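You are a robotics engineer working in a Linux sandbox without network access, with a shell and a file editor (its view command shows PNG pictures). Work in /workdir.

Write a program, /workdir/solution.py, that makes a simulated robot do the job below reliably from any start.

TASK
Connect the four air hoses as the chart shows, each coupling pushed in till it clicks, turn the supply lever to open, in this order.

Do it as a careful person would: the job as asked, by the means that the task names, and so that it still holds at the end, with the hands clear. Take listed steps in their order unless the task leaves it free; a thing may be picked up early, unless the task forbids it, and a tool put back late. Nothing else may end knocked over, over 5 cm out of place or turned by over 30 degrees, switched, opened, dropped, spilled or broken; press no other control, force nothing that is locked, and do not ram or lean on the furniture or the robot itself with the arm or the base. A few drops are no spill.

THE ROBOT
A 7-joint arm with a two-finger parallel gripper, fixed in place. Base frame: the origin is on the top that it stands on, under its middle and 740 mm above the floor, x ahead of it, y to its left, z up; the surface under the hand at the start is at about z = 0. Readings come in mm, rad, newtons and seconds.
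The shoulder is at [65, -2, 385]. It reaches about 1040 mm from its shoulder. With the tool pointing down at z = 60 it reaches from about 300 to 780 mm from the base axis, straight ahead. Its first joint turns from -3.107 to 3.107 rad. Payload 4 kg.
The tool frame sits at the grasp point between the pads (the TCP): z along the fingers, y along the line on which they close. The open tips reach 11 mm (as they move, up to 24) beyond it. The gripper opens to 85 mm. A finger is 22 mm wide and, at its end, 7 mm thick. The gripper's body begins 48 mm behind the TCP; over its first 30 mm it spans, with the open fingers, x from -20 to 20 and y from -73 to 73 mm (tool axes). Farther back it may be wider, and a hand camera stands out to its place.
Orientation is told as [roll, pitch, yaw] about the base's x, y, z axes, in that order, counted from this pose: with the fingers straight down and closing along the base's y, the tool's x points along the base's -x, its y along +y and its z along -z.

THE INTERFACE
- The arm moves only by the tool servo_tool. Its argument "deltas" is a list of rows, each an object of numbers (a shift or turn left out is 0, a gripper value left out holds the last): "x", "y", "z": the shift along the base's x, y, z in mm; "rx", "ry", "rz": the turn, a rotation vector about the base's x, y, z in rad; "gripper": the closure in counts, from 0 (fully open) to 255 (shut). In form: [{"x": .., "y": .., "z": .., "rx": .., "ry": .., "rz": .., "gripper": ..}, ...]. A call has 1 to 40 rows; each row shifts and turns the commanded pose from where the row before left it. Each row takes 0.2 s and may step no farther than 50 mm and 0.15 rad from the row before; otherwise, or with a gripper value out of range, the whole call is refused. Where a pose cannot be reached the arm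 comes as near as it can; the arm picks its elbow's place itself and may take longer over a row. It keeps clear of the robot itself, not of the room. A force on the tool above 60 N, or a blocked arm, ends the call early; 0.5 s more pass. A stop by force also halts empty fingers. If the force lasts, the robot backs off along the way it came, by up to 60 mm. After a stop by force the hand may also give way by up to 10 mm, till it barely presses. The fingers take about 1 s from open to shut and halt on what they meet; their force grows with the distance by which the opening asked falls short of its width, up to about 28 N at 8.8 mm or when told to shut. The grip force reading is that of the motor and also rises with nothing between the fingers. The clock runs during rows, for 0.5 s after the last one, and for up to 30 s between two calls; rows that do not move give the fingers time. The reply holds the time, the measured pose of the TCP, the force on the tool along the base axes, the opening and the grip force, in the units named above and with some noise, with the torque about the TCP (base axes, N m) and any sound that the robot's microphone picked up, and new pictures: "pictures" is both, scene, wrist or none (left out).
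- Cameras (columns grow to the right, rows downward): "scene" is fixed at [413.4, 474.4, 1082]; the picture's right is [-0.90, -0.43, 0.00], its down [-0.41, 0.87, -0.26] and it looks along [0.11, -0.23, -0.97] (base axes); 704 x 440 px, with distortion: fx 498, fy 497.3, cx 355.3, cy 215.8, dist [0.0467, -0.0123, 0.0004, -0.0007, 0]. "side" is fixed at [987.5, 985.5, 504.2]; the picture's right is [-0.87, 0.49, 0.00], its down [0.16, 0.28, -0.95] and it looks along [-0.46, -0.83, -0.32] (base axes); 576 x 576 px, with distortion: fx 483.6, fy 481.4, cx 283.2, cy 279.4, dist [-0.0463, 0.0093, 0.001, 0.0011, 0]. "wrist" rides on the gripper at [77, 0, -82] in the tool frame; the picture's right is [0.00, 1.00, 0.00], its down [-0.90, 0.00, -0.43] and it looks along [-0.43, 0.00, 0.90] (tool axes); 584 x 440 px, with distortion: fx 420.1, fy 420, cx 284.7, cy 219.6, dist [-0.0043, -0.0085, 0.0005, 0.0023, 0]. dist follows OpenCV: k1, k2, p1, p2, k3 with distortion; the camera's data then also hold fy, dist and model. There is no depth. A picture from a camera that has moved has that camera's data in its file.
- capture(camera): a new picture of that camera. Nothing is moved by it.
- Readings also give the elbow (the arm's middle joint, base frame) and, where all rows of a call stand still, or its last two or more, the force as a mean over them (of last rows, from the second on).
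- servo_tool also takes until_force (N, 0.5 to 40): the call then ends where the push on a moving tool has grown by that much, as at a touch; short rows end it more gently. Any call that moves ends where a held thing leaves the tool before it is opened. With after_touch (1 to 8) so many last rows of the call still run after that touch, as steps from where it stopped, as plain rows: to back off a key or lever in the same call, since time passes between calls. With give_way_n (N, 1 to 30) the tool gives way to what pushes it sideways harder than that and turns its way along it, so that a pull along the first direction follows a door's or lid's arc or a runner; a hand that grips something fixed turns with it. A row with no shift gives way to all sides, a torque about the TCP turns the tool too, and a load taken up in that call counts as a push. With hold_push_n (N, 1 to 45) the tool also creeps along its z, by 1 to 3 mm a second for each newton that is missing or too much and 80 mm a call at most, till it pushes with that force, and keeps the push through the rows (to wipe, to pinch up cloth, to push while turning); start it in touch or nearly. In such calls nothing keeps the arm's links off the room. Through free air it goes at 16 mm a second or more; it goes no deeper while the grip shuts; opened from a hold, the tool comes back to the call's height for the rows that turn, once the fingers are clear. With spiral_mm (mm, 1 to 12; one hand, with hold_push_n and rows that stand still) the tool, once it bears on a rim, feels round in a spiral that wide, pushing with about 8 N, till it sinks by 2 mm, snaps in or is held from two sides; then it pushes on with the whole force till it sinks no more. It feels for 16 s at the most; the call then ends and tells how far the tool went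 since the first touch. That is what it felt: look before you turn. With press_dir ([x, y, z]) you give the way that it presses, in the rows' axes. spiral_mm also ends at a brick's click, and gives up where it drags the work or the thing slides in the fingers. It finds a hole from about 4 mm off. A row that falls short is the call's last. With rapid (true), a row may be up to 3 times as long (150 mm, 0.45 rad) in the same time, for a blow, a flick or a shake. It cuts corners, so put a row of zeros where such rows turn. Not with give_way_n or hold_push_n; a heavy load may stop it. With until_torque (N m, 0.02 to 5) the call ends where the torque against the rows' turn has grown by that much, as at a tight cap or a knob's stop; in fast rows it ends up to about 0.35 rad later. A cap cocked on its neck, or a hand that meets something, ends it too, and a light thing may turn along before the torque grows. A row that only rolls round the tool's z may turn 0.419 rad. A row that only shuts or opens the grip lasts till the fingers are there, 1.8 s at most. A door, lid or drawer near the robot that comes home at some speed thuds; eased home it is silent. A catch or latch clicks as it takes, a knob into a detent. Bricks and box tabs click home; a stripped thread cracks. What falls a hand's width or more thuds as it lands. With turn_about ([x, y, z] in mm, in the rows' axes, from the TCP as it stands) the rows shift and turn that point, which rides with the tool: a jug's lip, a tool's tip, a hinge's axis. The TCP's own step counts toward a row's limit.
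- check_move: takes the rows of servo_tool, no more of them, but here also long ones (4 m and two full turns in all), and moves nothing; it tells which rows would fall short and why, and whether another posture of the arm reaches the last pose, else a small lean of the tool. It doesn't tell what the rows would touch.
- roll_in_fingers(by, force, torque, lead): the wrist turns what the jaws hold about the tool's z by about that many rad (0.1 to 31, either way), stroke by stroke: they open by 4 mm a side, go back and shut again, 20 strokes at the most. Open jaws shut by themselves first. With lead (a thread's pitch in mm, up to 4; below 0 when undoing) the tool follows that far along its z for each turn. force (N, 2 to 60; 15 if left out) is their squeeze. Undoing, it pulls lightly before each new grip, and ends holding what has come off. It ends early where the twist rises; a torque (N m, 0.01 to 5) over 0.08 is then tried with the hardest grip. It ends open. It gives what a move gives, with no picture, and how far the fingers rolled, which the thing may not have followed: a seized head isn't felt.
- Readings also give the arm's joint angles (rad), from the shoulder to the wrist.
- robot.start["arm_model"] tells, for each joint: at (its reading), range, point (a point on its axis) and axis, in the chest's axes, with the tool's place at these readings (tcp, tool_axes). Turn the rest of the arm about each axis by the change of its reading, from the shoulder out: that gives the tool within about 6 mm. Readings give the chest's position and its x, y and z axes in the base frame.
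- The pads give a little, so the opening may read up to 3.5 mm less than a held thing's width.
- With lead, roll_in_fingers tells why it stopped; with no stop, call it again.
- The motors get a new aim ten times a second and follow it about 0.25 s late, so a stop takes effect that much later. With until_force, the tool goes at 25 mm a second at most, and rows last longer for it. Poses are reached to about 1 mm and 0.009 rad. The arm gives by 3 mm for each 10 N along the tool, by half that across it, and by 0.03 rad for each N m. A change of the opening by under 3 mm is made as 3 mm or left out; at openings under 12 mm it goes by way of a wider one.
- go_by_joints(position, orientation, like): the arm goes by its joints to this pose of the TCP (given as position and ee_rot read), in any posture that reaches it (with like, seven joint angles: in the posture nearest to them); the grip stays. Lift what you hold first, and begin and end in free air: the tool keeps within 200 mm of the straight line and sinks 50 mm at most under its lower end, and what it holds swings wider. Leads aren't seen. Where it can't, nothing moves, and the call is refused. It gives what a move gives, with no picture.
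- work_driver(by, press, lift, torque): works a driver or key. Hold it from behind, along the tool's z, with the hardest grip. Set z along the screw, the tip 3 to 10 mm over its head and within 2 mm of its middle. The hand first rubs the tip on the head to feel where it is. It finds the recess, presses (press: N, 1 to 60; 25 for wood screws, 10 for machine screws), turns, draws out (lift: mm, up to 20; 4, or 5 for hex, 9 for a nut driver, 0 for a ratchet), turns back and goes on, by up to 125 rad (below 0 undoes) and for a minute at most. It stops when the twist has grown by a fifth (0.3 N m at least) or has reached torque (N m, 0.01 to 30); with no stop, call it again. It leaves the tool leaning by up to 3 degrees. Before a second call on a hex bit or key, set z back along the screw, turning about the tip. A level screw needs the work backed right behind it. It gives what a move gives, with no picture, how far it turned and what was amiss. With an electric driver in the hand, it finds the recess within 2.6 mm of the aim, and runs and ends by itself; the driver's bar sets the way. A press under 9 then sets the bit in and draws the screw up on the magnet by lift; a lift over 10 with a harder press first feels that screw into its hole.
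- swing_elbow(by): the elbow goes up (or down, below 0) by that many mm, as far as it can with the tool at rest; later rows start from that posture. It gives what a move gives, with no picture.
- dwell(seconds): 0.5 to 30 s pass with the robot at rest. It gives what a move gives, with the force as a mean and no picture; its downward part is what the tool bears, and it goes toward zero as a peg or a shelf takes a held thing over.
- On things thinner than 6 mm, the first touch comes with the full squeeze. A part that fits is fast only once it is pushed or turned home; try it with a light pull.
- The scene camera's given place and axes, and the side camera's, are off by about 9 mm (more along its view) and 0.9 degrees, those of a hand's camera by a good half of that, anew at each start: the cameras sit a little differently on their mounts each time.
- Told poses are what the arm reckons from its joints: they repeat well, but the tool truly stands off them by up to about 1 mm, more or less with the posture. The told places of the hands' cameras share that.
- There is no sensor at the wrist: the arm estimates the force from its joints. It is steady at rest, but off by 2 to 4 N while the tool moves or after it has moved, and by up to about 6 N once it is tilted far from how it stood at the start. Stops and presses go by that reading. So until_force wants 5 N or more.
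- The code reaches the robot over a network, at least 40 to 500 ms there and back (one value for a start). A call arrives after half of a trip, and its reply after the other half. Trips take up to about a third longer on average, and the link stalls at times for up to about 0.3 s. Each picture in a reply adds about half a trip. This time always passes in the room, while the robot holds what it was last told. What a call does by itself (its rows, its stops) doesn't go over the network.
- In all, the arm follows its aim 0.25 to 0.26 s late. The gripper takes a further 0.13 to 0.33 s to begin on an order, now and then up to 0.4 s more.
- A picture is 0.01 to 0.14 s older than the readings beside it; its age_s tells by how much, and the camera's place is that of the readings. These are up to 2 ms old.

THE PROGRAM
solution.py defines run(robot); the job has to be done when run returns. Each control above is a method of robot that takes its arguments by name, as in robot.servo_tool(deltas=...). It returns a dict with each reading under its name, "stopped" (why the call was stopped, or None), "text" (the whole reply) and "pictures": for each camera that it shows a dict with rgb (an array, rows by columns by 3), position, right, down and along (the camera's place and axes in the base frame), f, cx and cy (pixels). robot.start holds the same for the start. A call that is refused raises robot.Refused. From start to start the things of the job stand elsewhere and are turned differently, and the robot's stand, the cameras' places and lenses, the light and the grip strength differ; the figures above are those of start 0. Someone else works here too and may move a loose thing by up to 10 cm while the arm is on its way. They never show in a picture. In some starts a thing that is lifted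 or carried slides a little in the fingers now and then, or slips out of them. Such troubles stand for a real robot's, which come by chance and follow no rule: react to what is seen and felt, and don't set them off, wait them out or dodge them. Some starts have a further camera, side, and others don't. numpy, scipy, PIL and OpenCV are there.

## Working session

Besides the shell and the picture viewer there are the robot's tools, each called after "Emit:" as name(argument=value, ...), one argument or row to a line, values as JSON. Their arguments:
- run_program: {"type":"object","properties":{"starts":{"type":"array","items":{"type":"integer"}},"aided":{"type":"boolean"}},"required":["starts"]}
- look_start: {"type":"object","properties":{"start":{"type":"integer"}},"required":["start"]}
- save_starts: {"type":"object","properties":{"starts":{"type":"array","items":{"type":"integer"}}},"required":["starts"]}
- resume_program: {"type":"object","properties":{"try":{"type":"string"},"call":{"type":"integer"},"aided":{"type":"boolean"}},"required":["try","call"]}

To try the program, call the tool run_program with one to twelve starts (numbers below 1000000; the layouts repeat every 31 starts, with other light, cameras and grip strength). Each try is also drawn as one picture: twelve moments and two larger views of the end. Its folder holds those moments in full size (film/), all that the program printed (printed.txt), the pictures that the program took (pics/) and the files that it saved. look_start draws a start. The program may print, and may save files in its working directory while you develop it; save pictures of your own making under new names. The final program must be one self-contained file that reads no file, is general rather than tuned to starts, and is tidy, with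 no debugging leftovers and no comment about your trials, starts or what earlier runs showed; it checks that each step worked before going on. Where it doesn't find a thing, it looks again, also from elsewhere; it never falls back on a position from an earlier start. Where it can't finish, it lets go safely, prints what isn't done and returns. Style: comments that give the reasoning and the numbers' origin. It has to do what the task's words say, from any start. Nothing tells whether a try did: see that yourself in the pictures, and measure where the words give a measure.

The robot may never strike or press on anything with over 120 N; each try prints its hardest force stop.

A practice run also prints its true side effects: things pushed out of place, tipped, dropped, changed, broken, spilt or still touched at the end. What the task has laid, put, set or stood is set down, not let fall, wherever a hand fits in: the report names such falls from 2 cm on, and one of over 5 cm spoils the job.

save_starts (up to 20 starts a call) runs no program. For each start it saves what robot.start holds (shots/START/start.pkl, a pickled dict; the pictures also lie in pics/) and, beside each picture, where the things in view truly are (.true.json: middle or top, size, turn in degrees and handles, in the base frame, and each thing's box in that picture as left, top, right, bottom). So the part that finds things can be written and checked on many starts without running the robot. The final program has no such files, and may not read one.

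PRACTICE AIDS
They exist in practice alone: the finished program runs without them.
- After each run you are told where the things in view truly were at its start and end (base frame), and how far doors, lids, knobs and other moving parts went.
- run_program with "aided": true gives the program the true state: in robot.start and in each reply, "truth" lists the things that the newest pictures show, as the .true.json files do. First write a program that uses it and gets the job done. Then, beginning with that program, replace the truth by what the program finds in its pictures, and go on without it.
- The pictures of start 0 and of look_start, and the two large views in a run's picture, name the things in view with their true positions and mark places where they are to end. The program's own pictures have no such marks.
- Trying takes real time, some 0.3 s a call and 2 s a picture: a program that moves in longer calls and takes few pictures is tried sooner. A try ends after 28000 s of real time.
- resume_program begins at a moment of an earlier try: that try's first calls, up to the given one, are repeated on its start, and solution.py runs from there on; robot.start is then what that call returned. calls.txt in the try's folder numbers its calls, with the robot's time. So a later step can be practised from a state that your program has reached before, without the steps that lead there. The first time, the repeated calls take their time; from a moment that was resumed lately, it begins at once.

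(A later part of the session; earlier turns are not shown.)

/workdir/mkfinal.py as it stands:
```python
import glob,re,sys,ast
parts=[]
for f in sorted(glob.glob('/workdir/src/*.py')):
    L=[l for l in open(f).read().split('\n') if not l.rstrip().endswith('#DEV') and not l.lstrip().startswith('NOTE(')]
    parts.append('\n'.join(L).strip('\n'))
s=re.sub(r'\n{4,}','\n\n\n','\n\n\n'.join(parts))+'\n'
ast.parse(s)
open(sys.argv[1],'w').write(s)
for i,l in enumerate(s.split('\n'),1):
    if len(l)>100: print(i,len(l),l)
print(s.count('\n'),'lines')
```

```bash
cd /workdir; cp solution.py /tmp/dev_solution.py; python mkfinal.py /workdir/solution.py; sed -n 1,420p solution.py
```

```text
1422 lines
"""Connect four air hoses as the chart shows, then open the supply lever.

All is found with the hand camera. It first measures the ports and reads the chart. Then,
before every move, it surveys the table anew, so that a hose that slipped or was shifted
is simply found again. A move plugs one coupling in, or lays a hose where it can be taken
or is out of the way. The lever is turned only when all eight couplings have been heard
to click and are seen to be home.

Lengths are in mm and angles in rad, in the base frame. A pose is the array
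[x, y, z, heading, lean, tilt] of the TCP, see tool_axes().
"""
import itertools
from collections import defaultdict, namedtuple

import cv2
import numpy as np
from scipy import ndimage, optimize
from scipy.spatial import KDTree
from scipy.spatial.distance import cdist
from scipy.spatial.transform import Rotation

DEG = np.pi / 180
UP = np.array([0.0, 0.0, 1.0])
RED, YELLOW, BLACK = 1, 2, 3   # hose colours in the order of inks(); blue is 0

# Sizes of the equipment, measured in hand-camera pictures.
PORT_Z = 40.0          # height of all ports over the table
RING_RADIUS = 9.2      # outer edge of the blue ring round a port
# Ports from left to right, facing them, counted from the valve block's middle.
# This only tells where to look: each port is then measured.
PORT_ROW = np.array([-220.0, -180.0, -57.0, -19.0, 19.0, 57.0, 180.0, 220.0])
PORT_NAMES = ("DOWN", "UP", "1", "2", "3", "4", "OUT", "IN")
BLOCKS = (slice(0, 2), slice(2, 6), slice(6, 8))
# A coupling is a collar in the hose's colour (9 long), a steel hexagon (23 long,
# 13 to 15 thick) and a brass nipple. Its place is its collar's middle.
NIPPLE = 13.0
COLLAR_WIDTH = 11.5
HOSE_WIDTH = 6.0
HOSE_LENGTH = 389.0    # from collar to collar
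LOOP_DEPTH = 185.0     # a connected hose reaches so far out from the blocks
LYING_Z = 6.5          # height of a coupling's axis on the table
SEATED = 27.0          # collar from the block's face, with the hexagon against it
UNLATCHED = 6.0        # just before its click, a coupling stands so much farther out
LEVER = np.array([56.0, 14.0])   # the red bar; it turns 7 mm from one end
LEVER_Z = 108.0

# Heights of the TCP. Nearly shut fingers reach 24 mm beyond it.
GRASP_Z = 25.0         # tips 1 mm over the table
CARRY_Z = 74.0         # tips just over plugged couplings; the hose's far end stays lying
TRAVEL_Z = 155.0       # tips over everything on the blocks
# The pads (22 wide) hold the collar and end 2 mm behind the hexagon. Its shoulder then
# takes the push for the click, which is about as much as friction alone would hold.
BEHIND_COLLAR = 8.5
OPENING = 20.0         # 4 mm to spare each side, and still clear of the next port
FORECOURT = 70.0       # from this far off the blocks, the hand can turn at CARRY_Z

# Arm: from its model, the shoulder and the way from the wrist to the TCP. Upper
# arm and forearm span 243 to 735 mm; the margins keep the elbow off its ends.
SHOULDER = np.array([60.0, 0.0, 385.0])
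WRIST_TO_TCP = 309.5
SPAN = (252.0, 722.0)
WRIST_TURN = 165 * DEG   # the last joint's range, less 10 degrees
# The hand camera in the tool frame: its place, and its right, down and along.
CAMERA = np.array([77.0, 0.0, -82.0])
CAMERA_AXES = np.array([[0.0, 1.0, 0.0], [-0.9, 0.0, -0.43], [-0.43, 0.0, 0.9]])


class GiveUp(Exception):
    """The job cannot be carried on."""


# ---------------------------------------------------------------- geometry

def length(v):
    return np.linalg.norm(v, axis=-1)


def unit(v):
    return v / length(v)[..., None]


def wrap(angle):
    return (angle + np.pi) % (2 * np.pi) - np.pi


def level(heading):
    """The level unit vector of a heading."""
    return np.stack([np.cos(heading), np.sin(heading), np.zeros_like(heading)], -1)


def heading_of(v):
    return np.arctan2(v[..., 1], v[..., 0])


def around(points, headings, along, across):
    """For each point, the grid of points (..., n, 3) so far along and across its heading."""
    along, across = np.array(list(itertools.product(along, across)), float).T[..., None]
    headings = np.asarray(headings, float)[..., None]
    return points[..., None, :] + along * level(headings) + across * level(headings + 90 * DEG)


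def tool_axes(pose):
    """Tool axes as columns. The hand camera stands out toward `heading`; `tilt` turns
    the fingers away from that side, and `lean` rolls the hand about the heading."""
    return Rotation.from_euler("ZXY", pose[3:]).as_matrix() * [1, -1, -1]


def wrist_of(pose):
    """The wrist's place, from the shoulder."""
    return pose[:3] - WRIST_TO_TCP * tool_axes(pose)[:, 2] - SHOULDER


def within_reach(pose):
    """The pose, shifted on the level as far as the arm's span asks for."""
    wrist = wrist_of(pose)
    near, far = np.sqrt(np.maximum(np.square(SPAN) - wrist[2] ** 2, SPAN[0] ** 2))
    radius = np.hypot(*wrist[:2])
    shift = wrist[:2] * (np.clip(radius, near, far) / radius - 1)
    return shifted(pose, np.r_[shift, 0])


def shifted(pose, shift):
    return pose + np.r_[shift, 0, 0, 0]


def at_height(pose, z):
    return np.r_[pose[:2], z, pose[3:]]


def divided(corners, pace):
    """Poses along straight legs, a row apart: at most 48 mm and 0.14 rad, times `pace`."""
    poses = [corners[0]]
    for start, end in zip(corners, corners[1:]):
        leg = end - start
        rows = max(length(leg[:3]) / 48, length(leg[3:]) / 0.14,
                   Rotation.from_matrix(tool_axes(end) @ tool_axes(start).T).magnitude() / 0.14)
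        poses.extend(np.linspace(start, end, int(rows / pace) + 2)[1:])
    return poses


def track(corners, pace=1.0):
    """The poses of a move, row by row. It bends round what is out of the arm's reach."""
    return divided([corners[0], *map(within_reach, divided(corners, pace)[1:])], pace * 1.03)


def out_of_reach(pose):
    return length(within_reach(pose) - pose)


def viewing_pose(target, heading, elevation, distance, roll=0.0):
    """Puts the hand camera at this bearing from the target. The target then lies 16
    degrees off the tool's z: the middle of the part of the picture above the fingers."""
    sight = np.cos(elevation) * level(heading) + np.sin(elevation) * UP
    turn = Rotation.from_euler("ZXY", [heading, 0, 74 * DEG - elevation])
    pose = np.r_[target, (Rotation.from_rotvec(roll * sight) * turn).as_euler("ZXY")]
    return shifted(pose, distance * sight - tool_axes(pose) @ CAMERA)


# ---------------------------------------------------------------- pictures

class View:
    """A picture with its camera. `mount` is the camera's error on its mount: a shift
    and a rotation vector, both in the camera's axes."""

    def __init__(self, picture, mount):
        self.rgb = np.asarray(picture["rgb"], np.float32)
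        self.matrix = np.array([[picture["f"], 0, picture["cx"]],
                                [0, picture.get("fy", picture["f"]), picture["cy"]],
                                [0, 0, 1.0]])
        self.dist = np.array(picture.get("dist", np.zeros(5)), float)
        self.told_eye = np.array(picture["position"], float)
        self.told_axes = Rotation.from_matrix(
            np.column_stack([picture["right"], picture["down"], picture["along"]]))
        self.remount(mount)

    def remount(self, mount):
        self.eye = self.told_eye + self.told_axes.apply(mount[:3])
        self.axes = (self.told_axes * Rotation.from_rotvec(mount[3:])).as_matrix()

    def fingers(self):
        """The corners of each open finger, from its tip to the gripper's body, with
        3 mm to spare. They are so near that the mount's error shifts them by 30 pixels."""
        outline = ((14, 39, 13), (14, 53, 13), (14, 62, -4), (20, 76, -48), (20, 39, -48))
        corners = np.array([(side * x, y, z) for x, y, z in outline for side in (-1, 1)])
        return [self.told_eye + self.told_axes.apply((finger - CAMERA) @ CAMERA_AXES.T)
                for finger in (corners, corners * [1, -1, 1])]

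    def pixels(self, points):
        """Where points (..., 3) show. Those far outside the view land at -1000."""
        local = (np.asarray(points, float) - self.eye) @ self.axes
        depth = np.maximum(local[..., 2], 1e-3)
        x, y = local[..., 0] / depth, local[..., 1] / depth
        k1, k2, p1, p2, k3 = self.dist
        r2 = x * x + y * y
        gain = 1 + r2 * (k1 + r2 * (k2 + r2 * k3))
        bent = np.stack([x * gain + 2 * p1 * x * y + p2 * (r2 + 2 * x * x),
                         y * gain + 2 * p2 * x * y + p1 * (r2 + 2 * y * y)], -1)
        pixels = bent * np.diag(self.matrix)[:2] + self.matrix[:2, 2]
        return np.where(r2[..., None] < 2, pixels, -1000.0)

    def rays(self, pixels):
        flat = cv2.undistortPoints(np.asarray(pixels, float).reshape(-1, 1, 2),
                                   self.matrix, self.dist)[:, 0]
        return unit(np.c_[flat, np.ones(len(flat))] @ self.axes.T)

    def at_height(self, pixels, z):
        rays = self.rays(pixels)
        return self.eye + rays * ((z - self.eye[2]) / rays[:, 2:])

    def sample(self, image, points):
        """The image's values at a grid of points (rows, columns, 3); 0 outside it."""
        return cv2.remap(image, self.pixels(points).astype(np.float32), None, cv2.INTER_LINEAR)

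    def balanced(self):
        """The picture with the grey that fills most of it (table, blocks) scaled to 1,
        which takes out the camera's brightness and colour cast."""
        flat = self.rgb[::4, ::4].reshape(-1, 3)
        light = flat.sum(1)
        return self.rgb / np.median(flat[light >= np.percentile(light, 25)], axis=0)


def blueness(rgb):
    """0 on any grey, about 1 on the blue of the rings and of the hose."""
    return (rgb[..., 2] - rgb[..., 0]) / (rgb.mean(-1) + 0.15)


def inks(rgb):
    """How much of each hose colour the pixels hold, 0 to 1, on a ground of 1, 1, 1.
    The divisors are the hoses' own values; brass counts as a weak yellow."""
    red, green, blue = np.moveaxis(rgb / (rgb.mean(-1, keepdims=True) + 0.15), -1, 0)
    maps = [(blue - red) / 0.9, red - np.maximum(green, blue),
            (np.minimum(red, green) - blue) / 0.8, (0.72 - rgb.max(-1)) / 0.33]
    return np.clip(maps, 0, 1).astype(np.float32)


# ---------------------------------------------------------------- the arm

class Arm:
    """Moves by poses. servo_tool counts from the last commanded pose, kept in `aim`."""

    def __init__(self, robot):
        self.robot = robot
        self.reply = robot.start
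        self.mount = np.zeros(6)
        self.aim = self.pose

    @property
    def pose(self):
        """The measured pose. Its heading is unwound as the last joint is, which stands
        near 0 when the camera points away from the shoulder."""
        turn = Rotation.from_euler("xyz", self.reply["ee_rot"]) * Rotation.from_euler("z", np.pi)
        pose = np.r_[self.reply["position"], turn.as_euler("ZXY")]
        wound = heading_of(wrist_of(pose)) + self.reply["joint angles"][6]
        pose[3] = wound + wrap(pose[3] - wound)
        return pose

    @property
    def force(self):
        return np.array(self.reply["wrist_force"])

    @property
    def width(self):
        return self.reply["gripper_width"]

    @property
    def heard_click(self):
        return "snap" in str(self.reply.get("heard"))

    @staticmethod
    def unwound(pose):
        """The same pose with the heading that the last joint (+-175 degrees) can take."""
        outward = heading_of(wrist_of(pose))
        return np.r_[pose[:3], outward + wrap(pose[3] - outward), pose[4:]]

    @staticmethod
    def rows(poses):
        """The rows that lead from each pose to the next."""
        poses = np.asarray(poses)
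        turns = Rotation.from_euler("ZXY", poses[:, 3:])
        steps = np.c_[np.diff(poses[:, :3], axis=0), (turns[1:] * turns[:-1].inv()).as_rotvec()]
        return [dict(zip(("x", "y", "z", "rx", "ry", "rz"), map(float, step))) for step in steps]

    def send(self, rows, **options):
        """One call. False if it ended early or fell short, which also resets the aim."""
        self.reply = self.robot.servo_tool(deltas=rows, **options)
        if self.reply["stopped"] or "out of reach" in self.reply["text"]:
            self.aim = self.pose
            return False
        return True

    def move(self, *corners, pace=1.0, opening=None, rest=0, **options):
        """Goes through the poses, then stands for `rest` rows. False if it fell short."""
        poses = track([self.aim, *corners], pace)
        rows = self.rows(poses) + [{"x": 0.0}] * rest
        if opening is not None:
            rows[0] = dict(rows[0], gripper=self.counts(opening))
        self.aim = poses[-1]
        batch = 30 if options else min(int(8 / pace), 30)
        for i in range(0, len(poses) - 1, batch):
            if len(poses) > 3 and pace > 0.5 and not options:
                self.tuck_elbow()
            if not self.send(rows[i:i + batch + rest * (i + batch >= len(poses) - 1)], **options):
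                return False
        return True

    def tuck_elbow(self):
        """The arm shares each turn of the hand with its elbow, which so wanders aside
        by some 70 mm a radian and would meet the wall. At its highest it is back in line."""
        aside = level(heading_of(wrist_of(self.pose)) + 90 * DEG)
        if abs((self.reply["elbow"] - SHOULDER) @ aside) > 60:
            self.reply = self.robot.swing_elbow(by=300)

    def settle(self, *corners, **options):
        """A move that ends in free air, and then makes up the millimetre that it is off."""
        if not self.move(*corners, rest=1, **options):
            return False
        self.aim = self.pose
        return self.move(corners[-1])

    def rise(self):
        self.move(at_height(self.aim, max(self.aim[2], TRAVEL_Z)))

    @staticmethod
    def counts(opening):
        """The closure for an opening, from the gripper's own readings."""
        return round(float(np.interp(opening, [0, 17.3, 31.5, 53.1, 85], [255, 200, 160, 100, 0])))

    def grip(self, opening):
        self.send([{"gripper": self.counts(opening)}])

    def look(self):
        return View(self.robot.capture(camera="wrist")["pictures"]["wrist"], self.mount)

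    def look_at(self, target, *bearing):
        """A picture from that bearing, with the fingers opened out of its way. High over
        the table there is also room to right an arm that has got into a twisted posture."""
        pose = self.unwound(viewing_pose(target, *bearing))
        reached = self.move(pose, opening=85, rest=1)
        joints = self.reply["joint angles"]
        if pose[2] > 350 and (not reached or abs(joints[2]) > 0.45 or joints[5] < 0):
            self.straighten(pose)
        if self.width < 80:
            self.grip(85)
        return self.look()

    def unfold(self):
        """The arm may start with its shoulder flipped, and swings wide as it rights that.
        So it first turns away from the wall on its right, out over the open table."""
        bearing, radius = heading_of(self.aim), length(self.aim[:2])
        self.move(*(np.r_[radius * level(angle)[:2], self.aim[2], self.aim[3] + angle - bearing,
                          0, 0] for angle in np.linspace(bearing, 60 * DEG, 5)), pace=0.5)
        self.straighten(np.r_[self.aim[:3], 90 * DEG, 0, 0])

    def straighten(self, pose):
        """Goes to a pose in free air with the elbow up and the wrist unwound."""
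        pose = self.unwound(within_reach(pose))
        outward = heading_of(wrist_of(pose))
        turn = Rotation.from_euler("ZXY", pose[3:]) * Rotation.from_euler("z", np.pi)
        try:
            self.reply = self.robot.go_by_joints(
                position=pose[:3].tolist(), orientation=turn.as_euler("xyz").tolist(),
                like=[float(outward), 0.4, 0.0, 1.5, 0.0, 1.2, float(pose[3] - outward)])
            self.send([{"x": 0.0}])
            self.aim = self.pose
        except self.robot.Refused:
            self.move(pose, rest=2)


# ---------------------------------------------------------------- the ports

def find_port_row(view):
    """The eight ports, roughly, from the valve block's four blue rings; else None."""
    mask = (blueness(cv2.GaussianBlur(view.balanced(), (0, 0), 0.8)) > 0.2).astype(np.uint8)
    mask = cv2.morphologyEx(mask, cv2.MORPH_CLOSE, np.ones((5, 5), np.uint8))
    _, _, stats, middles = cv2.connectedComponentsWithStats(mask)
    spots = []
    for (_, _, wide, high, area), middle in zip(stats[1:], middles[1:]):
        spot = view.at_height(middle, PORT_Z)[0]
        size = max(wide, high) * ((spot - view.eye) @ view.axes[:, 2]) / view.matrix[0, 0]
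        if area > 20 and 1.3 * RING_RADIUS < size < 3 * RING_RADIUS:
            spots.append(spot)
    for first, last in itertools.permutations(spots, 2):
        right, middle = unit(last - first), (first + last) / 2
        # The row's known length corrects the distance, which can be off by a sixth.
        scale = length(last - first) / np.ptp(PORT_ROW[BLOCKS[1]])
        if (abs(scale - 1) < 0.17 and np.cross(right, UP) @ (view.eye - middle) > 0
                and cdist(np.linspace(first, last, 4), spots).min(1).max() < 3):
            return view.eye + (middle - view.eye) / scale + np.outer(PORT_ROW, right)
    return None


def ring_pixel(view, blue, port, right):
    """The pixel of the middle of the ring near `port`, or None unless it shows whole.
    The ring is measured in the plane of the block's face, where it is a circle."""
    steps = np.arange(-26, 26.1, 0.5)
    across, up = np.meshgrid(steps, steps)
    patch = view.sample(blue, port + across[..., None] * right + up[..., None] * UP)
    radius = np.hypot(across, up)[28:-28, 28:-28]
    ring = ((radius < RING_RADIUS) & (radius > 0.62 * RING_RADIUS)).astype(np.float32)
    _, likeness, _, best = cv2.minMaxLoc(cv2.matchTemplate(patch, ring, cv2.TM_CCOEFF_NORMED))
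    if likeness < 0.6:
        return None
    middle = port + (best[0] / 2 - 14) * right + (best[1] / 2 - 14) * UP
    angles = np.arange(48) * np.pi / 24
    spokes = np.outer(np.cos(angles), right) + np.outer(np.sin(angles), UP)
    basis = np.c_[np.cos(angles), np.sin(angles), np.ones(48)]
    circle = [0, 0, RING_RADIUS]
    for _ in range(4):
        radii = circle[2] + np.linspace(-1.8, 2.4, 29)
        profiles = view.sample(blue, middle + spokes[:, None] * radii[:, None])
        fall = np.maximum(-np.diff(profiles, axis=1), 0) ** 2 + 1e-12
        edges = fall @ (radii[1:] + radii[:-1]) / 2 / fall.sum(1)
        circle = np.linalg.lstsq(basis, edges, rcond=None)[0]
        middle = middle + circle[0] * right + circle[1] * UP
    whole = np.min(profiles[:, :8].mean(1) - profiles[:, -4:].mean(1)) > 0.1
    true = abs(circle[2] - RING_RADIUS) < 1.2 and np.std(edges - basis @ circle) < 0.35
    return view.pixels(middle) if whole and true else None


def adjust_ports(views, ports, rough):
```

```bash
cd /workdir; sed -n 420,900p solution.py
```

```text
def adjust_ports(views, ports, rough):
    """Ports and camera mount that best explain the rings in all views, and the number
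    of sightings of each port. The mount is off by some 5 mm and half a degree, too much
    for a 7 mm hole; views from different sides tell that error from the ports' places.
    While these are only `rough`, rings are told apart by their row in each view."""
    right = unit(ports[-1] - ports[0])
    sightings = []
    for view in views:
        blue, row = blueness(view.balanced()), find_port_row(view) if rough else ports
        if row is None:
            continue
        found = {i: ring_pixel(view, blue, port, right) for i, port in enumerate(row)}
        found = {i: pixel for i, pixel in found.items() if pixel is not None}
        if found:
            sightings.append((view, list(found), np.array(list(found.values()))))

    def misfit(values):
        mount, places, slack = values[:6], values[6:30].reshape(8, 3), values[30:].reshape(-1, 3)
        shift = (places - ports).mean(0)
        terms = [mount[:3] / [4, 4, 8], mount[3:] / (0.5 * DEG), (places[:, 2] - PORT_Z) / 0.7,
                 shift / 50, (places - ports - shift).ravel() / 15,  # unseen ports go along
                 slack.ravel() / 0.4]  # the arm stands up to 1 mm off its told pose
        for (view, seen, pixels), off in zip(sightings, slack):
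            view.remount(mount)
            terms.append((view.pixels(places[seen] + off) - pixels).ravel() / 0.3)
        return np.concatenate(terms)

    start = np.r_[np.zeros(6), ports.ravel(), np.zeros(3 * len(sightings))]
    best = optimize.least_squares(misfit, start, loss="soft_l1", f_scale=2, x_scale="jac").x
    for view in views:
        view.remount(best[:6])
    counts = np.bincount([i for _, seen, _ in sightings for i in seen], minlength=8)
    return best[6:30].reshape(8, 3), best[:6], counts


# ---------------------------------------------------------------- the station

def box_distance(points, boxes):
    """From each point to the nearest of the boxes (lower and upper corner)."""
    points = points[..., None, :]
    return length(points - np.clip(points, boxes[:, 0], boxes[:, 1])).min(-1)


class Station:
    """The measured ports, and what stands round them. Its own coordinates count from
    the foot of the valve block's face: to the left (facing it), outward and up."""

    FIXTURES = np.array([
        [[160, -50, 0], [240, 0, 80]], [[168, -42, 80], [232, -8, 120]],       # slide, brush
        [[-80, -60, 0], [80, 0, 70]], [[18, -55, 70], [77, -15, 116]],         # valves, coils
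        [[-62, -52, 70], [12, -28, 113]],                                      # shut lever
        [[-240, -50, 0], [-160, 0, 70]], [[-212, -37, 70], [-188, -13, 113]],  # stop, its pin
        [[-260, -60, 0], [-142, 0, 8]], [[-98, -60, 0], [98, 0, 8]],           # flanges
        [[142, -60, 0], [260, 0, 8]],
        [[230, -250, 0], [700, -10, 90]], [[140, -250, 0], [700, -60, 280]]])  # leaning chart
    FOOT = np.array([[[-120, -140, 0], [135, 230, 400]]])   # the robot's, in the base frame

    def __init__(self, ports):
        self.ports = ports
        self.origin = ports[BLOCKS[1]].mean(0) * [1, 1, 0]
        self.left = unit((ports[0] - ports[-1]) * [1, 1, 0])
        self.out = np.cross(UP, self.left)
        self.axes = np.array([self.left, self.out, UP])
        self.heading = heading_of(self.out)
        self.plugged = set()

    def place(self, own):
        return self.origin + np.asarray(own) @ self.axes

    def own(self, points):
        return (points - self.origin) @ self.axes.T

    def outward(self, points):
        return (points - self.origin) @ self.out

    def before(self, port, distance):
        """The point on the table so far in front of a port."""
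        return self.ports[port] * [1, 1, 0] + distance * self.out

    def room(self, points):
        """How far points lie inside the part of the table where the hand can grasp at
        any heading: in reach, and off the blocks, the table's edge and the robot."""
        radius = length((points - SHOULDER)[..., :2])
        left, outward, _ = np.moveaxis(self.own(points), -1, 0)
        return np.min([radius - SPAN[0], SPAN[1] - radius, outward - FORECOURT, 460 - outward,
                       left + 560, box_distance(points, self.FOOT) - 110], axis=0)

    def clearance(self, pose):
        """Between the hand, with the fingers at OPENING, and the nearest fixed thing."""
        # Outline of the hand by its pictures: behind the TCP, half widths along x and y.
        outline = np.array([[-24, 11, 18], [0, 11, 22], [14, 17, 32], [26, 20, 41],
                            [45, 20, 54], [63, 20, 64], [78, 22, 66], [85, 40, 42]])
        behind = np.arange(-24, 100, 6)
        half = np.c_[tuple(np.interp(behind, outline[:, 0], outline[:, i]) for i in (1, 2))]
        hand = [np.c_[half * side, -behind]
                for side in itertools.product((-1, 0, 1), (-1, -0.5, 0, 0.5, 1))]
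        camera = list(itertools.product((60, 85, 110), (-19, 19), (-73, -95)))
        socket = list(itertools.product([-60], (-19, 19), [-85]))
        points = pose[:3] + np.vstack([*hand, camera, socket]) @ tool_axes(pose).T
        plugs = [self.own(self.ports[port]) + [[-8, 0, -8], [8, 40, 8]] for port in self.plugged]
        return min(box_distance(self.own(points), np.array([*self.FIXTURES, *plugs])).min(),
                   box_distance(points, self.FOOT).min())

    def seat_pose(self, port, heading):
        """The hand holding a coupling that is home, leaning about it as the reach asks."""
        for lean in sorted(np.arange(-40, 41, 2) * DEG, key=abs):
            pose = np.r_[self.ports[port] + (SEATED + BEHIND_COLLAR) * self.out, heading, lean, 0]
            pose = shifted(pose, (LYING_Z - GRASP_Z) * tool_axes(pose)[:, 2])
            if all(out_of_reach(shifted(pose, way * self.out)) < 0.01 for way in (-30, 0, 35)):
                return pose
        raise GiveUp(f"port {PORT_NAMES[port]} is out of reach")


# ---------------------------------------------------------------- chart and lever

def chart_dots(ink, threshold):
    """Round spots of ink that just one thin line leaves: their pixels and that line's way."""
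    circle = level(np.arange(72) * 5 * DEG)[:, :2]
    depth = ndimage.distance_transform_edt(ink > threshold)
    peaks = (depth == ndimage.maximum_filter(depth, 17)) & (depth > 4) & (depth < 20)
    labels, count = ndimage.label(ndimage.binary_dilation(peaks, iterations=4))
    for row, column in ndimage.maximum_position(depth, labels, range(1, count + 1)):
        # Even the shortest line runs on for 8 times its dot's radius, unlike a letter.
        radii = np.arange(1.9, 5, 0.5) * depth[row, column]
        rims = [column, row] + np.multiply.outer(radii, circle)
        inked = ndimage.map_coordinates(ink, rims.T[::-1], order=1) > 0.7 * threshold
        if inked[:, 0].mean() < 0.25 and inked.all(1).any():
            yield np.r_[column, row, circle[inked.all(1)].mean(0)]


def read_chart(view):
    """The hose colour for each port, from left to right; None if no chart shows whole.
    The chart draws the ports in their true order, as a row of dots that the coloured
    lines hang from. Far dots are only 5 pixels wide, so the picture is doubled."""
    picture = cv2.GaussianBlur(cv2.resize(view.balanced(), None, fx=2, fy=2), (0, 0), 1.2)
    for threshold in (0.45, 0.6, 0.33):
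        found = np.reshape([np.r_[dot, colour] for colour, ink in enumerate(inks(picture))
                            for dot in chart_dots(ink, threshold)], (-1, 5))
        dots, stems, colours = found[:, :2], found[:, 2:4], found[:, 4].astype(int)
        for first, last in itertools.permutations(dots, 2):
            span = length(last - first)
            if span < 160:
                continue
            right = (last - first) / span
            down = np.array([-right[1], right[0]])
            along = (dots - first) @ right
            in_row = ((np.abs((dots - first) @ down) < 6) & (stems @ down > 0.6)
                      & (np.abs(along - span / 2) < span / 2 + 1))
            # The dots stand about evenly; one that stands far off is no part of the row.
            if (np.all(np.bincount(colours[in_row], minlength=4) == 2)
                    and np.diff(np.sort(along[in_row])).max() < 0.27 * span):
                return colours[in_row][np.argsort(along[in_row])]
    return None


def find_lever(view, station):
    """The lever's pivot and the heading of its bar, or None. The bar points to the
    left at the label SHUT and outward at the label OPEN."""
    labels, count = ndimage.label(inks(view.balanced())[RED] > 0.5)
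    for label in range(1, count + 1):
        pixels = np.argwhere(labels == label)[:, ::-1]
        if len(pixels) < 200:
            continue
        points = view.at_height(pixels, LEVER_Z + 2)
        spread, axes = np.linalg.eigh(np.cov(points.T))
        sides = np.sqrt(12 * spread[:0:-1])   # of an evenly filled rectangle
        if np.all(np.abs(sides - LEVER) < [10, 5]):
            along = axes[:, 2] * np.sign(axes[:, 2] @ (station.left + station.out))
            return points.mean(0) - (LEVER[0] / 2 - 7) * along, heading_of(along)
    return None


def collar_distance(view, station, port, colour):
    """How far out a collar of that colour stands in front of a port; None if none does.
    At 4 mm beside the axis only the collar has the colour: the hose is too thin."""
    steps = np.arange(12, 55, 0.5)
    points = around(station.ports[port], station.heading, steps, (-4, 0, 4)).reshape(-1, 3, 3)
    left, middle, right = view.sample(inks(view.balanced())[colour], points).T
    on_collar = np.r_[np.zeros(10), np.ones(18), np.zeros(10)] / 18
    ahead = np.r_[np.ones(10), np.zeros(28)] / 10
    fit = (np.correlate(np.minimum(left, right), on_collar - ahead[::-1])
           + np.correlate((left + middle + right) / 3, on_collar - ahead))
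    return steps[fit.argmax()] + 9.25 if fit.max() > 0.6 else None


# ---------------------------------------------------------------- the hoses

# line: points 8 mm apart along what shows of it; couplings: (collar, nipple's heading);
# under: the colours of the hoses that lie on it.
Hose = namedtuple("Hose", "line couplings under")


class Table:
    """A top view of the table before the ports, 1 mm a pixel, merged from views."""

    def __init__(self, station, views):
        corners = station.place(list(itertools.product((-650, 550), (-20, 500), (0,))))
        self.corner = corners.min(0)
        columns, rows = np.meshgrid(*map(np.arange, np.ptp(corners, axis=0)[:2]))
        grid = np.dstack([columns, rows, np.full(rows.shape, LYING_Z)]) + self.corner
        self.inks = np.zeros((4, *rows.shape), np.float32)   # each from the steepest view
        # A hose that rises to a port shows elsewhere in each view, and would break at
        # a seam. So hoses are followed on the inks of all views laid over each other.
        self.strokes = self.inks.copy()
        self.steepness = np.zeros(rows.shape)
        for view in views:
            seen = self.visible(station, view, grid)
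            if not seen.any():
                continue
            top = view.sample(view.rgb, grid)
            top[~seen] = np.median(top[seen][::7], axis=0)
            # A median far wider than a hose leaves the bare table, with its light and shade.
            top /= np.maximum(cv2.medianBlur(top.astype(np.uint8), 61), 20)
            ink = inks(cv2.GaussianBlur(top, (0, 0), 0.6))
            # The shadow that lines a coloured hose is no black hose.
            ink[BLACK] *= np.clip(1.5 - 2 * ndimage.maximum_filter(ink[:BLACK].max(0), 7), 0, 1)
            steepness = seen * view.eye[2] / length(grid - view.eye)
            self.inks = np.where(steepness > self.steepness, ink, self.inks)
            self.strokes = np.maximum(self.strokes, ink * seen)
            self.steepness = np.maximum(self.steepness, steepness)
        self.bare = (1 - ndimage.maximum_filter(self.strokes.max(0), 5)) * (self.steepness > 0)

    def visible(self, station, view, grid):
        """Where the view shows the table, past fingers, blocks and the robot's foot."""
        seen = (view.sample(np.ones_like(view.rgb[..., 0]), grid) > 0.999).astype(np.uint8)
        solids = [station.place(list(itertools.product(*box.T))) for box in station.FIXTURES]
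        solids.append(np.minimum(list(itertools.product(*station.FOOT[0].T)), [1e4, 1e4, 100]))
        for solid in solids + view.fingers():
            rays = np.minimum(solid - view.eye, [1e4, 1e4, -20])
            shadow = view.eye + rays * (LYING_Z - view.eye[2]) / rays[:, 2:] - self.corner
            cv2.fillConvexPoly(seen, cv2.convexHull(shadow[:, :2].astype(np.int32)), 0)
        return seen > 0

    def at(self, image, points):
        columns, rows, _ = np.moveaxis(points - self.corner, -1, 0)
        return ndimage.map_coordinates(image, [rows, columns], order=1)

    def ink(self, colour, points, headings, along, across):
        """The mean ink on a small grid round each point."""
        return self.at(self.inks[colour], around(points, headings, along, across)).mean(-1)

    def guesses(self, colour, spacing):
        """Points of that colour, each with every heading."""
        rows, columns = np.nonzero(self.inks[colour][::spacing, ::spacing] > 0.5)
        points = spacing * np.c_[columns, rows, 0 * rows] + self.corner
        headings = np.arange(36) * 10 * DEG
        return np.repeat(points, len(headings), axis=0), np.tile(headings, len(points))

    def coupling_likeness(self, colour, collars, headings):
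        """About 0.55 on a coupling; near 0 if collar, hose, bare hexagon or nipple lacks."""
        def ink(which, along, across):
            return self.ink(which, collars, headings, along, across)

        def beside(which, along):
            return np.minimum(ink(which, along, [-8]), ink(which, along, [8]))

        def yellowest(along, across):
            return self.at(self.inks[YELLOW], around(collars, headings, along, across)).max(-1)

        collar = ink(colour, (-3, 0, 3), (-4, 0, 4)) - ink(colour, (6.5, 9), (-3, 3))
        hose = ink(colour, (-9, -14, -19), (-2, 2)) - beside(colour, (-12, -19))
        hexagon = 1 - np.maximum(*(ink(which, (14, 23), (-3, 3)) for which in (colour, YELLOW)))
        # Brass stays under 0.7, unlike a yellow collar, and has bare table round it.
        rim = np.maximum(yellowest((30, 35, 40, 45), (-8, 8)), yellowest([48], (-5, 0, 5)))
        nipple = (ink(YELLOW, (32, 35, 38), (-1.5, 1.5)) - 0.9 * rim
                  - 4 * np.maximum(yellowest((32, 35, 38), (-3, 0, 3)) - 0.72, 0))
        return np.prod(np.clip([collar, hose, hexagon, nipple], 0.1, 1) - 0.1, axis=0) ** 0.25

    def couplings(self, colour):
        collars, headings = self.guesses(colour, 2)
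        brass = self.ink(YELLOW, collars, headings, [35], [0]) > 0.15
        collars, headings = collars[brass], headings[brass]
        scores = self.coupling_likeness(colour, collars, headings)
        found = []
        while len(found) < 4 and scores.max(initial=0) > 0.35:
            first = np.r_[collars[scores.argmax(), :2], headings[scores.argmax()]]
            x, y, heading = optimize.fmin(
                lambda v: -self.coupling_likeness(colour, np.r_[v[:2], 0], v[2]), first,
                initial_simplex=first + np.eye(4, 3) * [1, 1, 0.04], xtol=0.02, disp=False)
            found.append((np.array([x, y, 0]), heading))
            scores[length(collars - found[-1][0]) < 14] = 0
        return found

    def hose_likeness(self, colour, points, headings, reach):
        """About 0.9 on the middle of a hose that runs straight so far either way."""
        along = np.linspace(-reach, reach, 7)
        sides = [self.ink(colour, points, headings, along, [side]) for side in (-8, 8)]
        return self.ink(colour, points, headings, along, (-2, 0, 2)) - np.maximum(*sides)

    def follow(self, colour, point, heading):
        """The smooth line on from a point that gathers the most ink, with that gain.
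        Many lines are kept in the race, so the winner gets under crossing hoses."""
        turns = np.array([0, -4, 4, -9, 9, -18, 18]) * DEG
        lines, headings, gains = point[None, None], np.array([heading]), np.zeros(1)
        best = (0.0, lines[0])
        for _ in range(int(HOSE_LENGTH / 8) + 1):
            parents = np.repeat(np.arange(len(lines)), len(turns))
            headings = np.add.outer(headings, turns).ravel()
            points = lines[parents, -1] + 8 * level(headings)
            ink = self.at(self.strokes[colour], around(points, headings, (-4, 0), (-1.5, 1.5)))
            gains = (np.subtract.outer(gains, 2.5 * turns ** 2).ravel()
                     + ink.mean(-1) - 0.2 - 0.5 * self.at(self.bare, points))
            order = np.argsort(-gains)
            cells = np.round(np.c_[points[:, :2] / 2, headings / 0.1]) @ [1e6, 1e3, 1]
            keep = order[np.sort(np.unique(cells[order], return_index=True)[1])[:60]]
            lines = np.concatenate([lines[parents[keep]], points[keep, None]], axis=1)
            headings, gains = headings[keep], gains[keep]
            if gains[0] > best[0]:
                best = (gains[0], lines[0])
            elif gains[0] < best[0] - 4:
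                break
        return best

    def hose(self, colour):
        """The hose of that colour, followed from its couplings and its clearest stretches."""
        couplings = self.couplings(colour)
        lines = [self.follow(colour, collar, heading + np.pi) for collar, heading in couplings]
        # A coupling counts only with some 5 cm of smooth hose behind it; a clear one with half.
        couplings = [coupling for coupling, (gain, _) in zip(couplings, lines)
                     if gain > (2 if self.coupling_likeness(colour, *coupling) > 0.45 else 4)]
        points, headings = self.guesses(colour, 4)
        scores = self.hose_likeness(colour, points, headings, 14)
        while len(lines) < 6:
            for _, line in lines:
                scores[cdist(points, line).min(1) < 20] = 0
            if scores.max(initial=0) < 0.45:
                break
            seed = scores.argmax()
            (gain, line), (more, back) = (self.follow(colour, points[seed], headings[seed] + turn)
                                          for turn in (0, np.pi))
            lines.append((gain + more - 2, np.vstack([back[:0:-1], line])))
        gain, line = max(lines, key=lambda found: found[0], default=(0, None))
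        if gain < 5:
            return None
        # Where a hose dips under the yellow one it looks like a coupling, but runs on.
        couplings = [(collar, heading) for collar, heading in couplings
                     if np.all(length(line[8:-8] - collar) > 10)]
        return Hose(line, couplings, self.covers(colour, line))

    def covers(self, colour, line):
        """The other colours that fill a gap in this hose."""
        fine = np.linspace(line[:-1], line[1:], 4, endpoint=False, axis=1).reshape(-1, 3)
        ink = np.array([self.at(ink, fine) for ink in self.inks])
        # A raised stretch may be traced beside where it shows: that makes no gap.
        traced = ndimage.binary_dilation(ink[colour] > 0.6, iterations=8)
        return set(ink.argmax(0)[traced & (ink.max(0) > 0.42)].tolist()) - {colour}

    def shows(self, colours, points):
        """For each point, whether a hose of one of these colours lies on top there."""
        return self.at(self.inks[list(colours)].max(0, initial=0), points) > 0.65

    def footing(self, point, heading):
        """Where to centre the open fingers (22 by 7 at their tips) over a hose, so that
        neither lands on a hose beside it."""
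        offsets = np.arange(-6, 7)
        middles = around(point, heading, [0], offsets)
        across = np.outer((-1, 1), OPENING / 2 + np.arange(-1, 10)).ravel()
        covered = self.shows(range(4), around(middles, heading, range(-11, 12, 2), across))
        return middles[np.argmin(covered.mean(-1) + 0.003 * np.abs(offsets))]

    def unseen_ends(self, hose):
        """The places where the hose runs out of the views."""
        ends = hose.line[[0, -1]]
        beyond = ends + 45 * unit(ends - hose.line[[2, -3]])
        return list(beyond[self.at(self.steepness, beyond) == 0])


# ---------------------------------------------------------------- choosing a move

# grasp: pose on the table; nipple: its heading, or None for a grasp on the bare hose;
# route: poses to carry it through; port: where the coupling goes, or None to lay it down.
Move = namedtuple("Move", "cost colour grasp nipple route port")


def dragged(end, slack, way):
    """Where a hose's other end lies at each step of the way. It is heavy for so soft a
    hose, so it stays put until the hose is taut and then follows."""
    ends = []
    for point in way:
        gap = end - point
        end = point + gap * np.minimum(1, slack / (length(gap)[..., None] + 1e-9))
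        ends.append(end)
    return np.array(ends)


def footprint(line):
    """Points all over a hose and its couplings."""
    couplings = around(line[[0, -1]], heading_of(line[[0, -1]] - line[[2, -3]]),
                       (0, 9, 18, 27, 36), (-4, 4))
    return np.vstack([line, (line[1:] + line[:-1]) / 2, *couplings])


class Planner:
    """Finds the best next move for one hose. Costs are in mm of room given up.

    Two rules keep the hoses from tangling. A hose carries along what lies on it, so
    the top one goes first. And a finished loop would pin what lies under it, so loose
    hoses are laid aside from its ground before it is made."""

    def __init__(self, station, hoses, colour, wanted, setbacks, tries):
        """`setbacks`: where grasps came to nothing. `tries`: where this hose was to be
        taken since the last plug went in."""
        self.station, self.colour, self.hose = station, colour, hoses[colour]
        self.wanted = wanted
        self.setbacks, self.tries = np.reshape(setbacks, (-1, 3)), np.reshape(tries, (-1, 3))
        ports = np.flatnonzero(wanted == colour).tolist()
        self.open_ports = [port for port in ports if port not in station.plugged]
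        self.anchors = [station.before(port, FORECOURT) for port in ports
                        if port in station.plugged]
        spots = station.place(
            list(itertools.product(range(-600, 400, 40), range(90, 460, 40), [0])))
        self.spots = spots[station.room(spots) >= 0]

        plugs = np.bincount(wanted[list(station.plugged)], minlength=4)
        unfinished = set(np.flatnonzero(plugs < 2))
        others = set(hoses) - {colour}
        prints = {other: footprint(hose.line) for other, hose in hoses.items()}

        def intrudes(other, colours):
            return self.intrusion(prints[other], colours).max() > 0

        def tree(colours):   # the shoulder is far off the table, and keeps it from being empty
            return KDTree(np.vstack([SHOULDER, *(prints[other] for other in colours)]))

        urgent = {other for other in unfinished & set(hoses)
                  if plugs[other] or intrudes(other, unfinished - {other})}
        self.others, self.urgent = tree(others), tree(others & urgent)
        self.hindered = (any(plugs[other] for other in self.hose.under)
                         or any(intrudes(other, {colour}) for other in others if not plugs[other]))
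        self.in_the_way = any(colour == other or colour in hoses[other].under for other in urgent)
        # Ranks lost by lying under a loose, a begun or a finished hose. Waiting doesn't
        # free a begun hose from a finished one, and only gets more hoses begun.
        waits = (3, 0.5, 0) if self.anchors else (3, 3, 3)
        self.buried = max((waits[plugs[other]] for other in self.hose.under), default=0)

    def intrusion(self, points, colours):
        """How deep points lie in the ground of those hoses' loops."""
        left, outward, _ = np.moveaxis(self.station.own(points), -1, 0)
        depths = [np.full_like(left, -np.inf)]
        for colour in colours:
            high, low = self.station.own(self.station.ports[self.wanted == colour])[:, 0]
            depths.append(np.min([LOOP_DEPTH - outward, left - low + 15, high + 15 - left], axis=0))
        return np.max(depths, axis=0)

    def trespass(self, points):
        """Cost of leaving a hose that has to wait there, with 40 mm to spare."""
        return self.hindered * 3 * np.maximum(self.intrusion(points, range(4)) + 40, 0)

    def gap(self, points):
        """From points to the next other hose."""
        return self.others.query(points)[0]

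    def crowding(self, points):
        """Cost of leaving a coupling there: nil with 60 mm to spare for its grasp. Other
        hoses count less, as they leave gaps and may be gone by then."""
        return (np.clip(60 - self.station.room(points), 0, 200)
                + np.clip(60 - self.gap(points), 0, 45))

    def windup(self, ends, anchor, port, bend=0):
        """Cost of a free end that lies turned so far from the side of its port that the
        last joint couldn't bring it round in one grasp. That begins 75 degrees off
        square to the arm; 25 are kept in hand, and the `bend` that the end may keep."""
        side = np.sign((anchor - self.station.ports[port]) @ self.station.left)
        off = side * wrap(heading_of(ends - SHOULDER) + 90 * DEG - heading_of(ends - anchor))
        return 200 * np.maximum(off + max(-side * bend, 0) - 50 * DEG, 0)

    def finger_room(self, point, heading):
        """From the ground that the fingers come down on and sweep to the next hose."""
        ground = around(point, heading, (-11, 0, 11), np.linspace(-1, 1, 5) * (OPENING / 2 + 7))
        return self.gap(ground).min() - HOSE_WIDTH / 2

    def failures_near(self, point, radius):
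        return np.sum(length(self.setbacks - point) < radius)

    def grasps(self, point, heading):
        """The grasps there, camera ahead or behind, that are in reach and hit nothing."""
        poses = [np.r_[point[:2], GRASP_Z, heading + side, 0, 0] for side in (np.pi, 0)]
        return [pose for pose in poses
                if out_of_reach(pose) < 0.01 and self.station.clearance(pose) > 4]

    def pinches(self, line):
```

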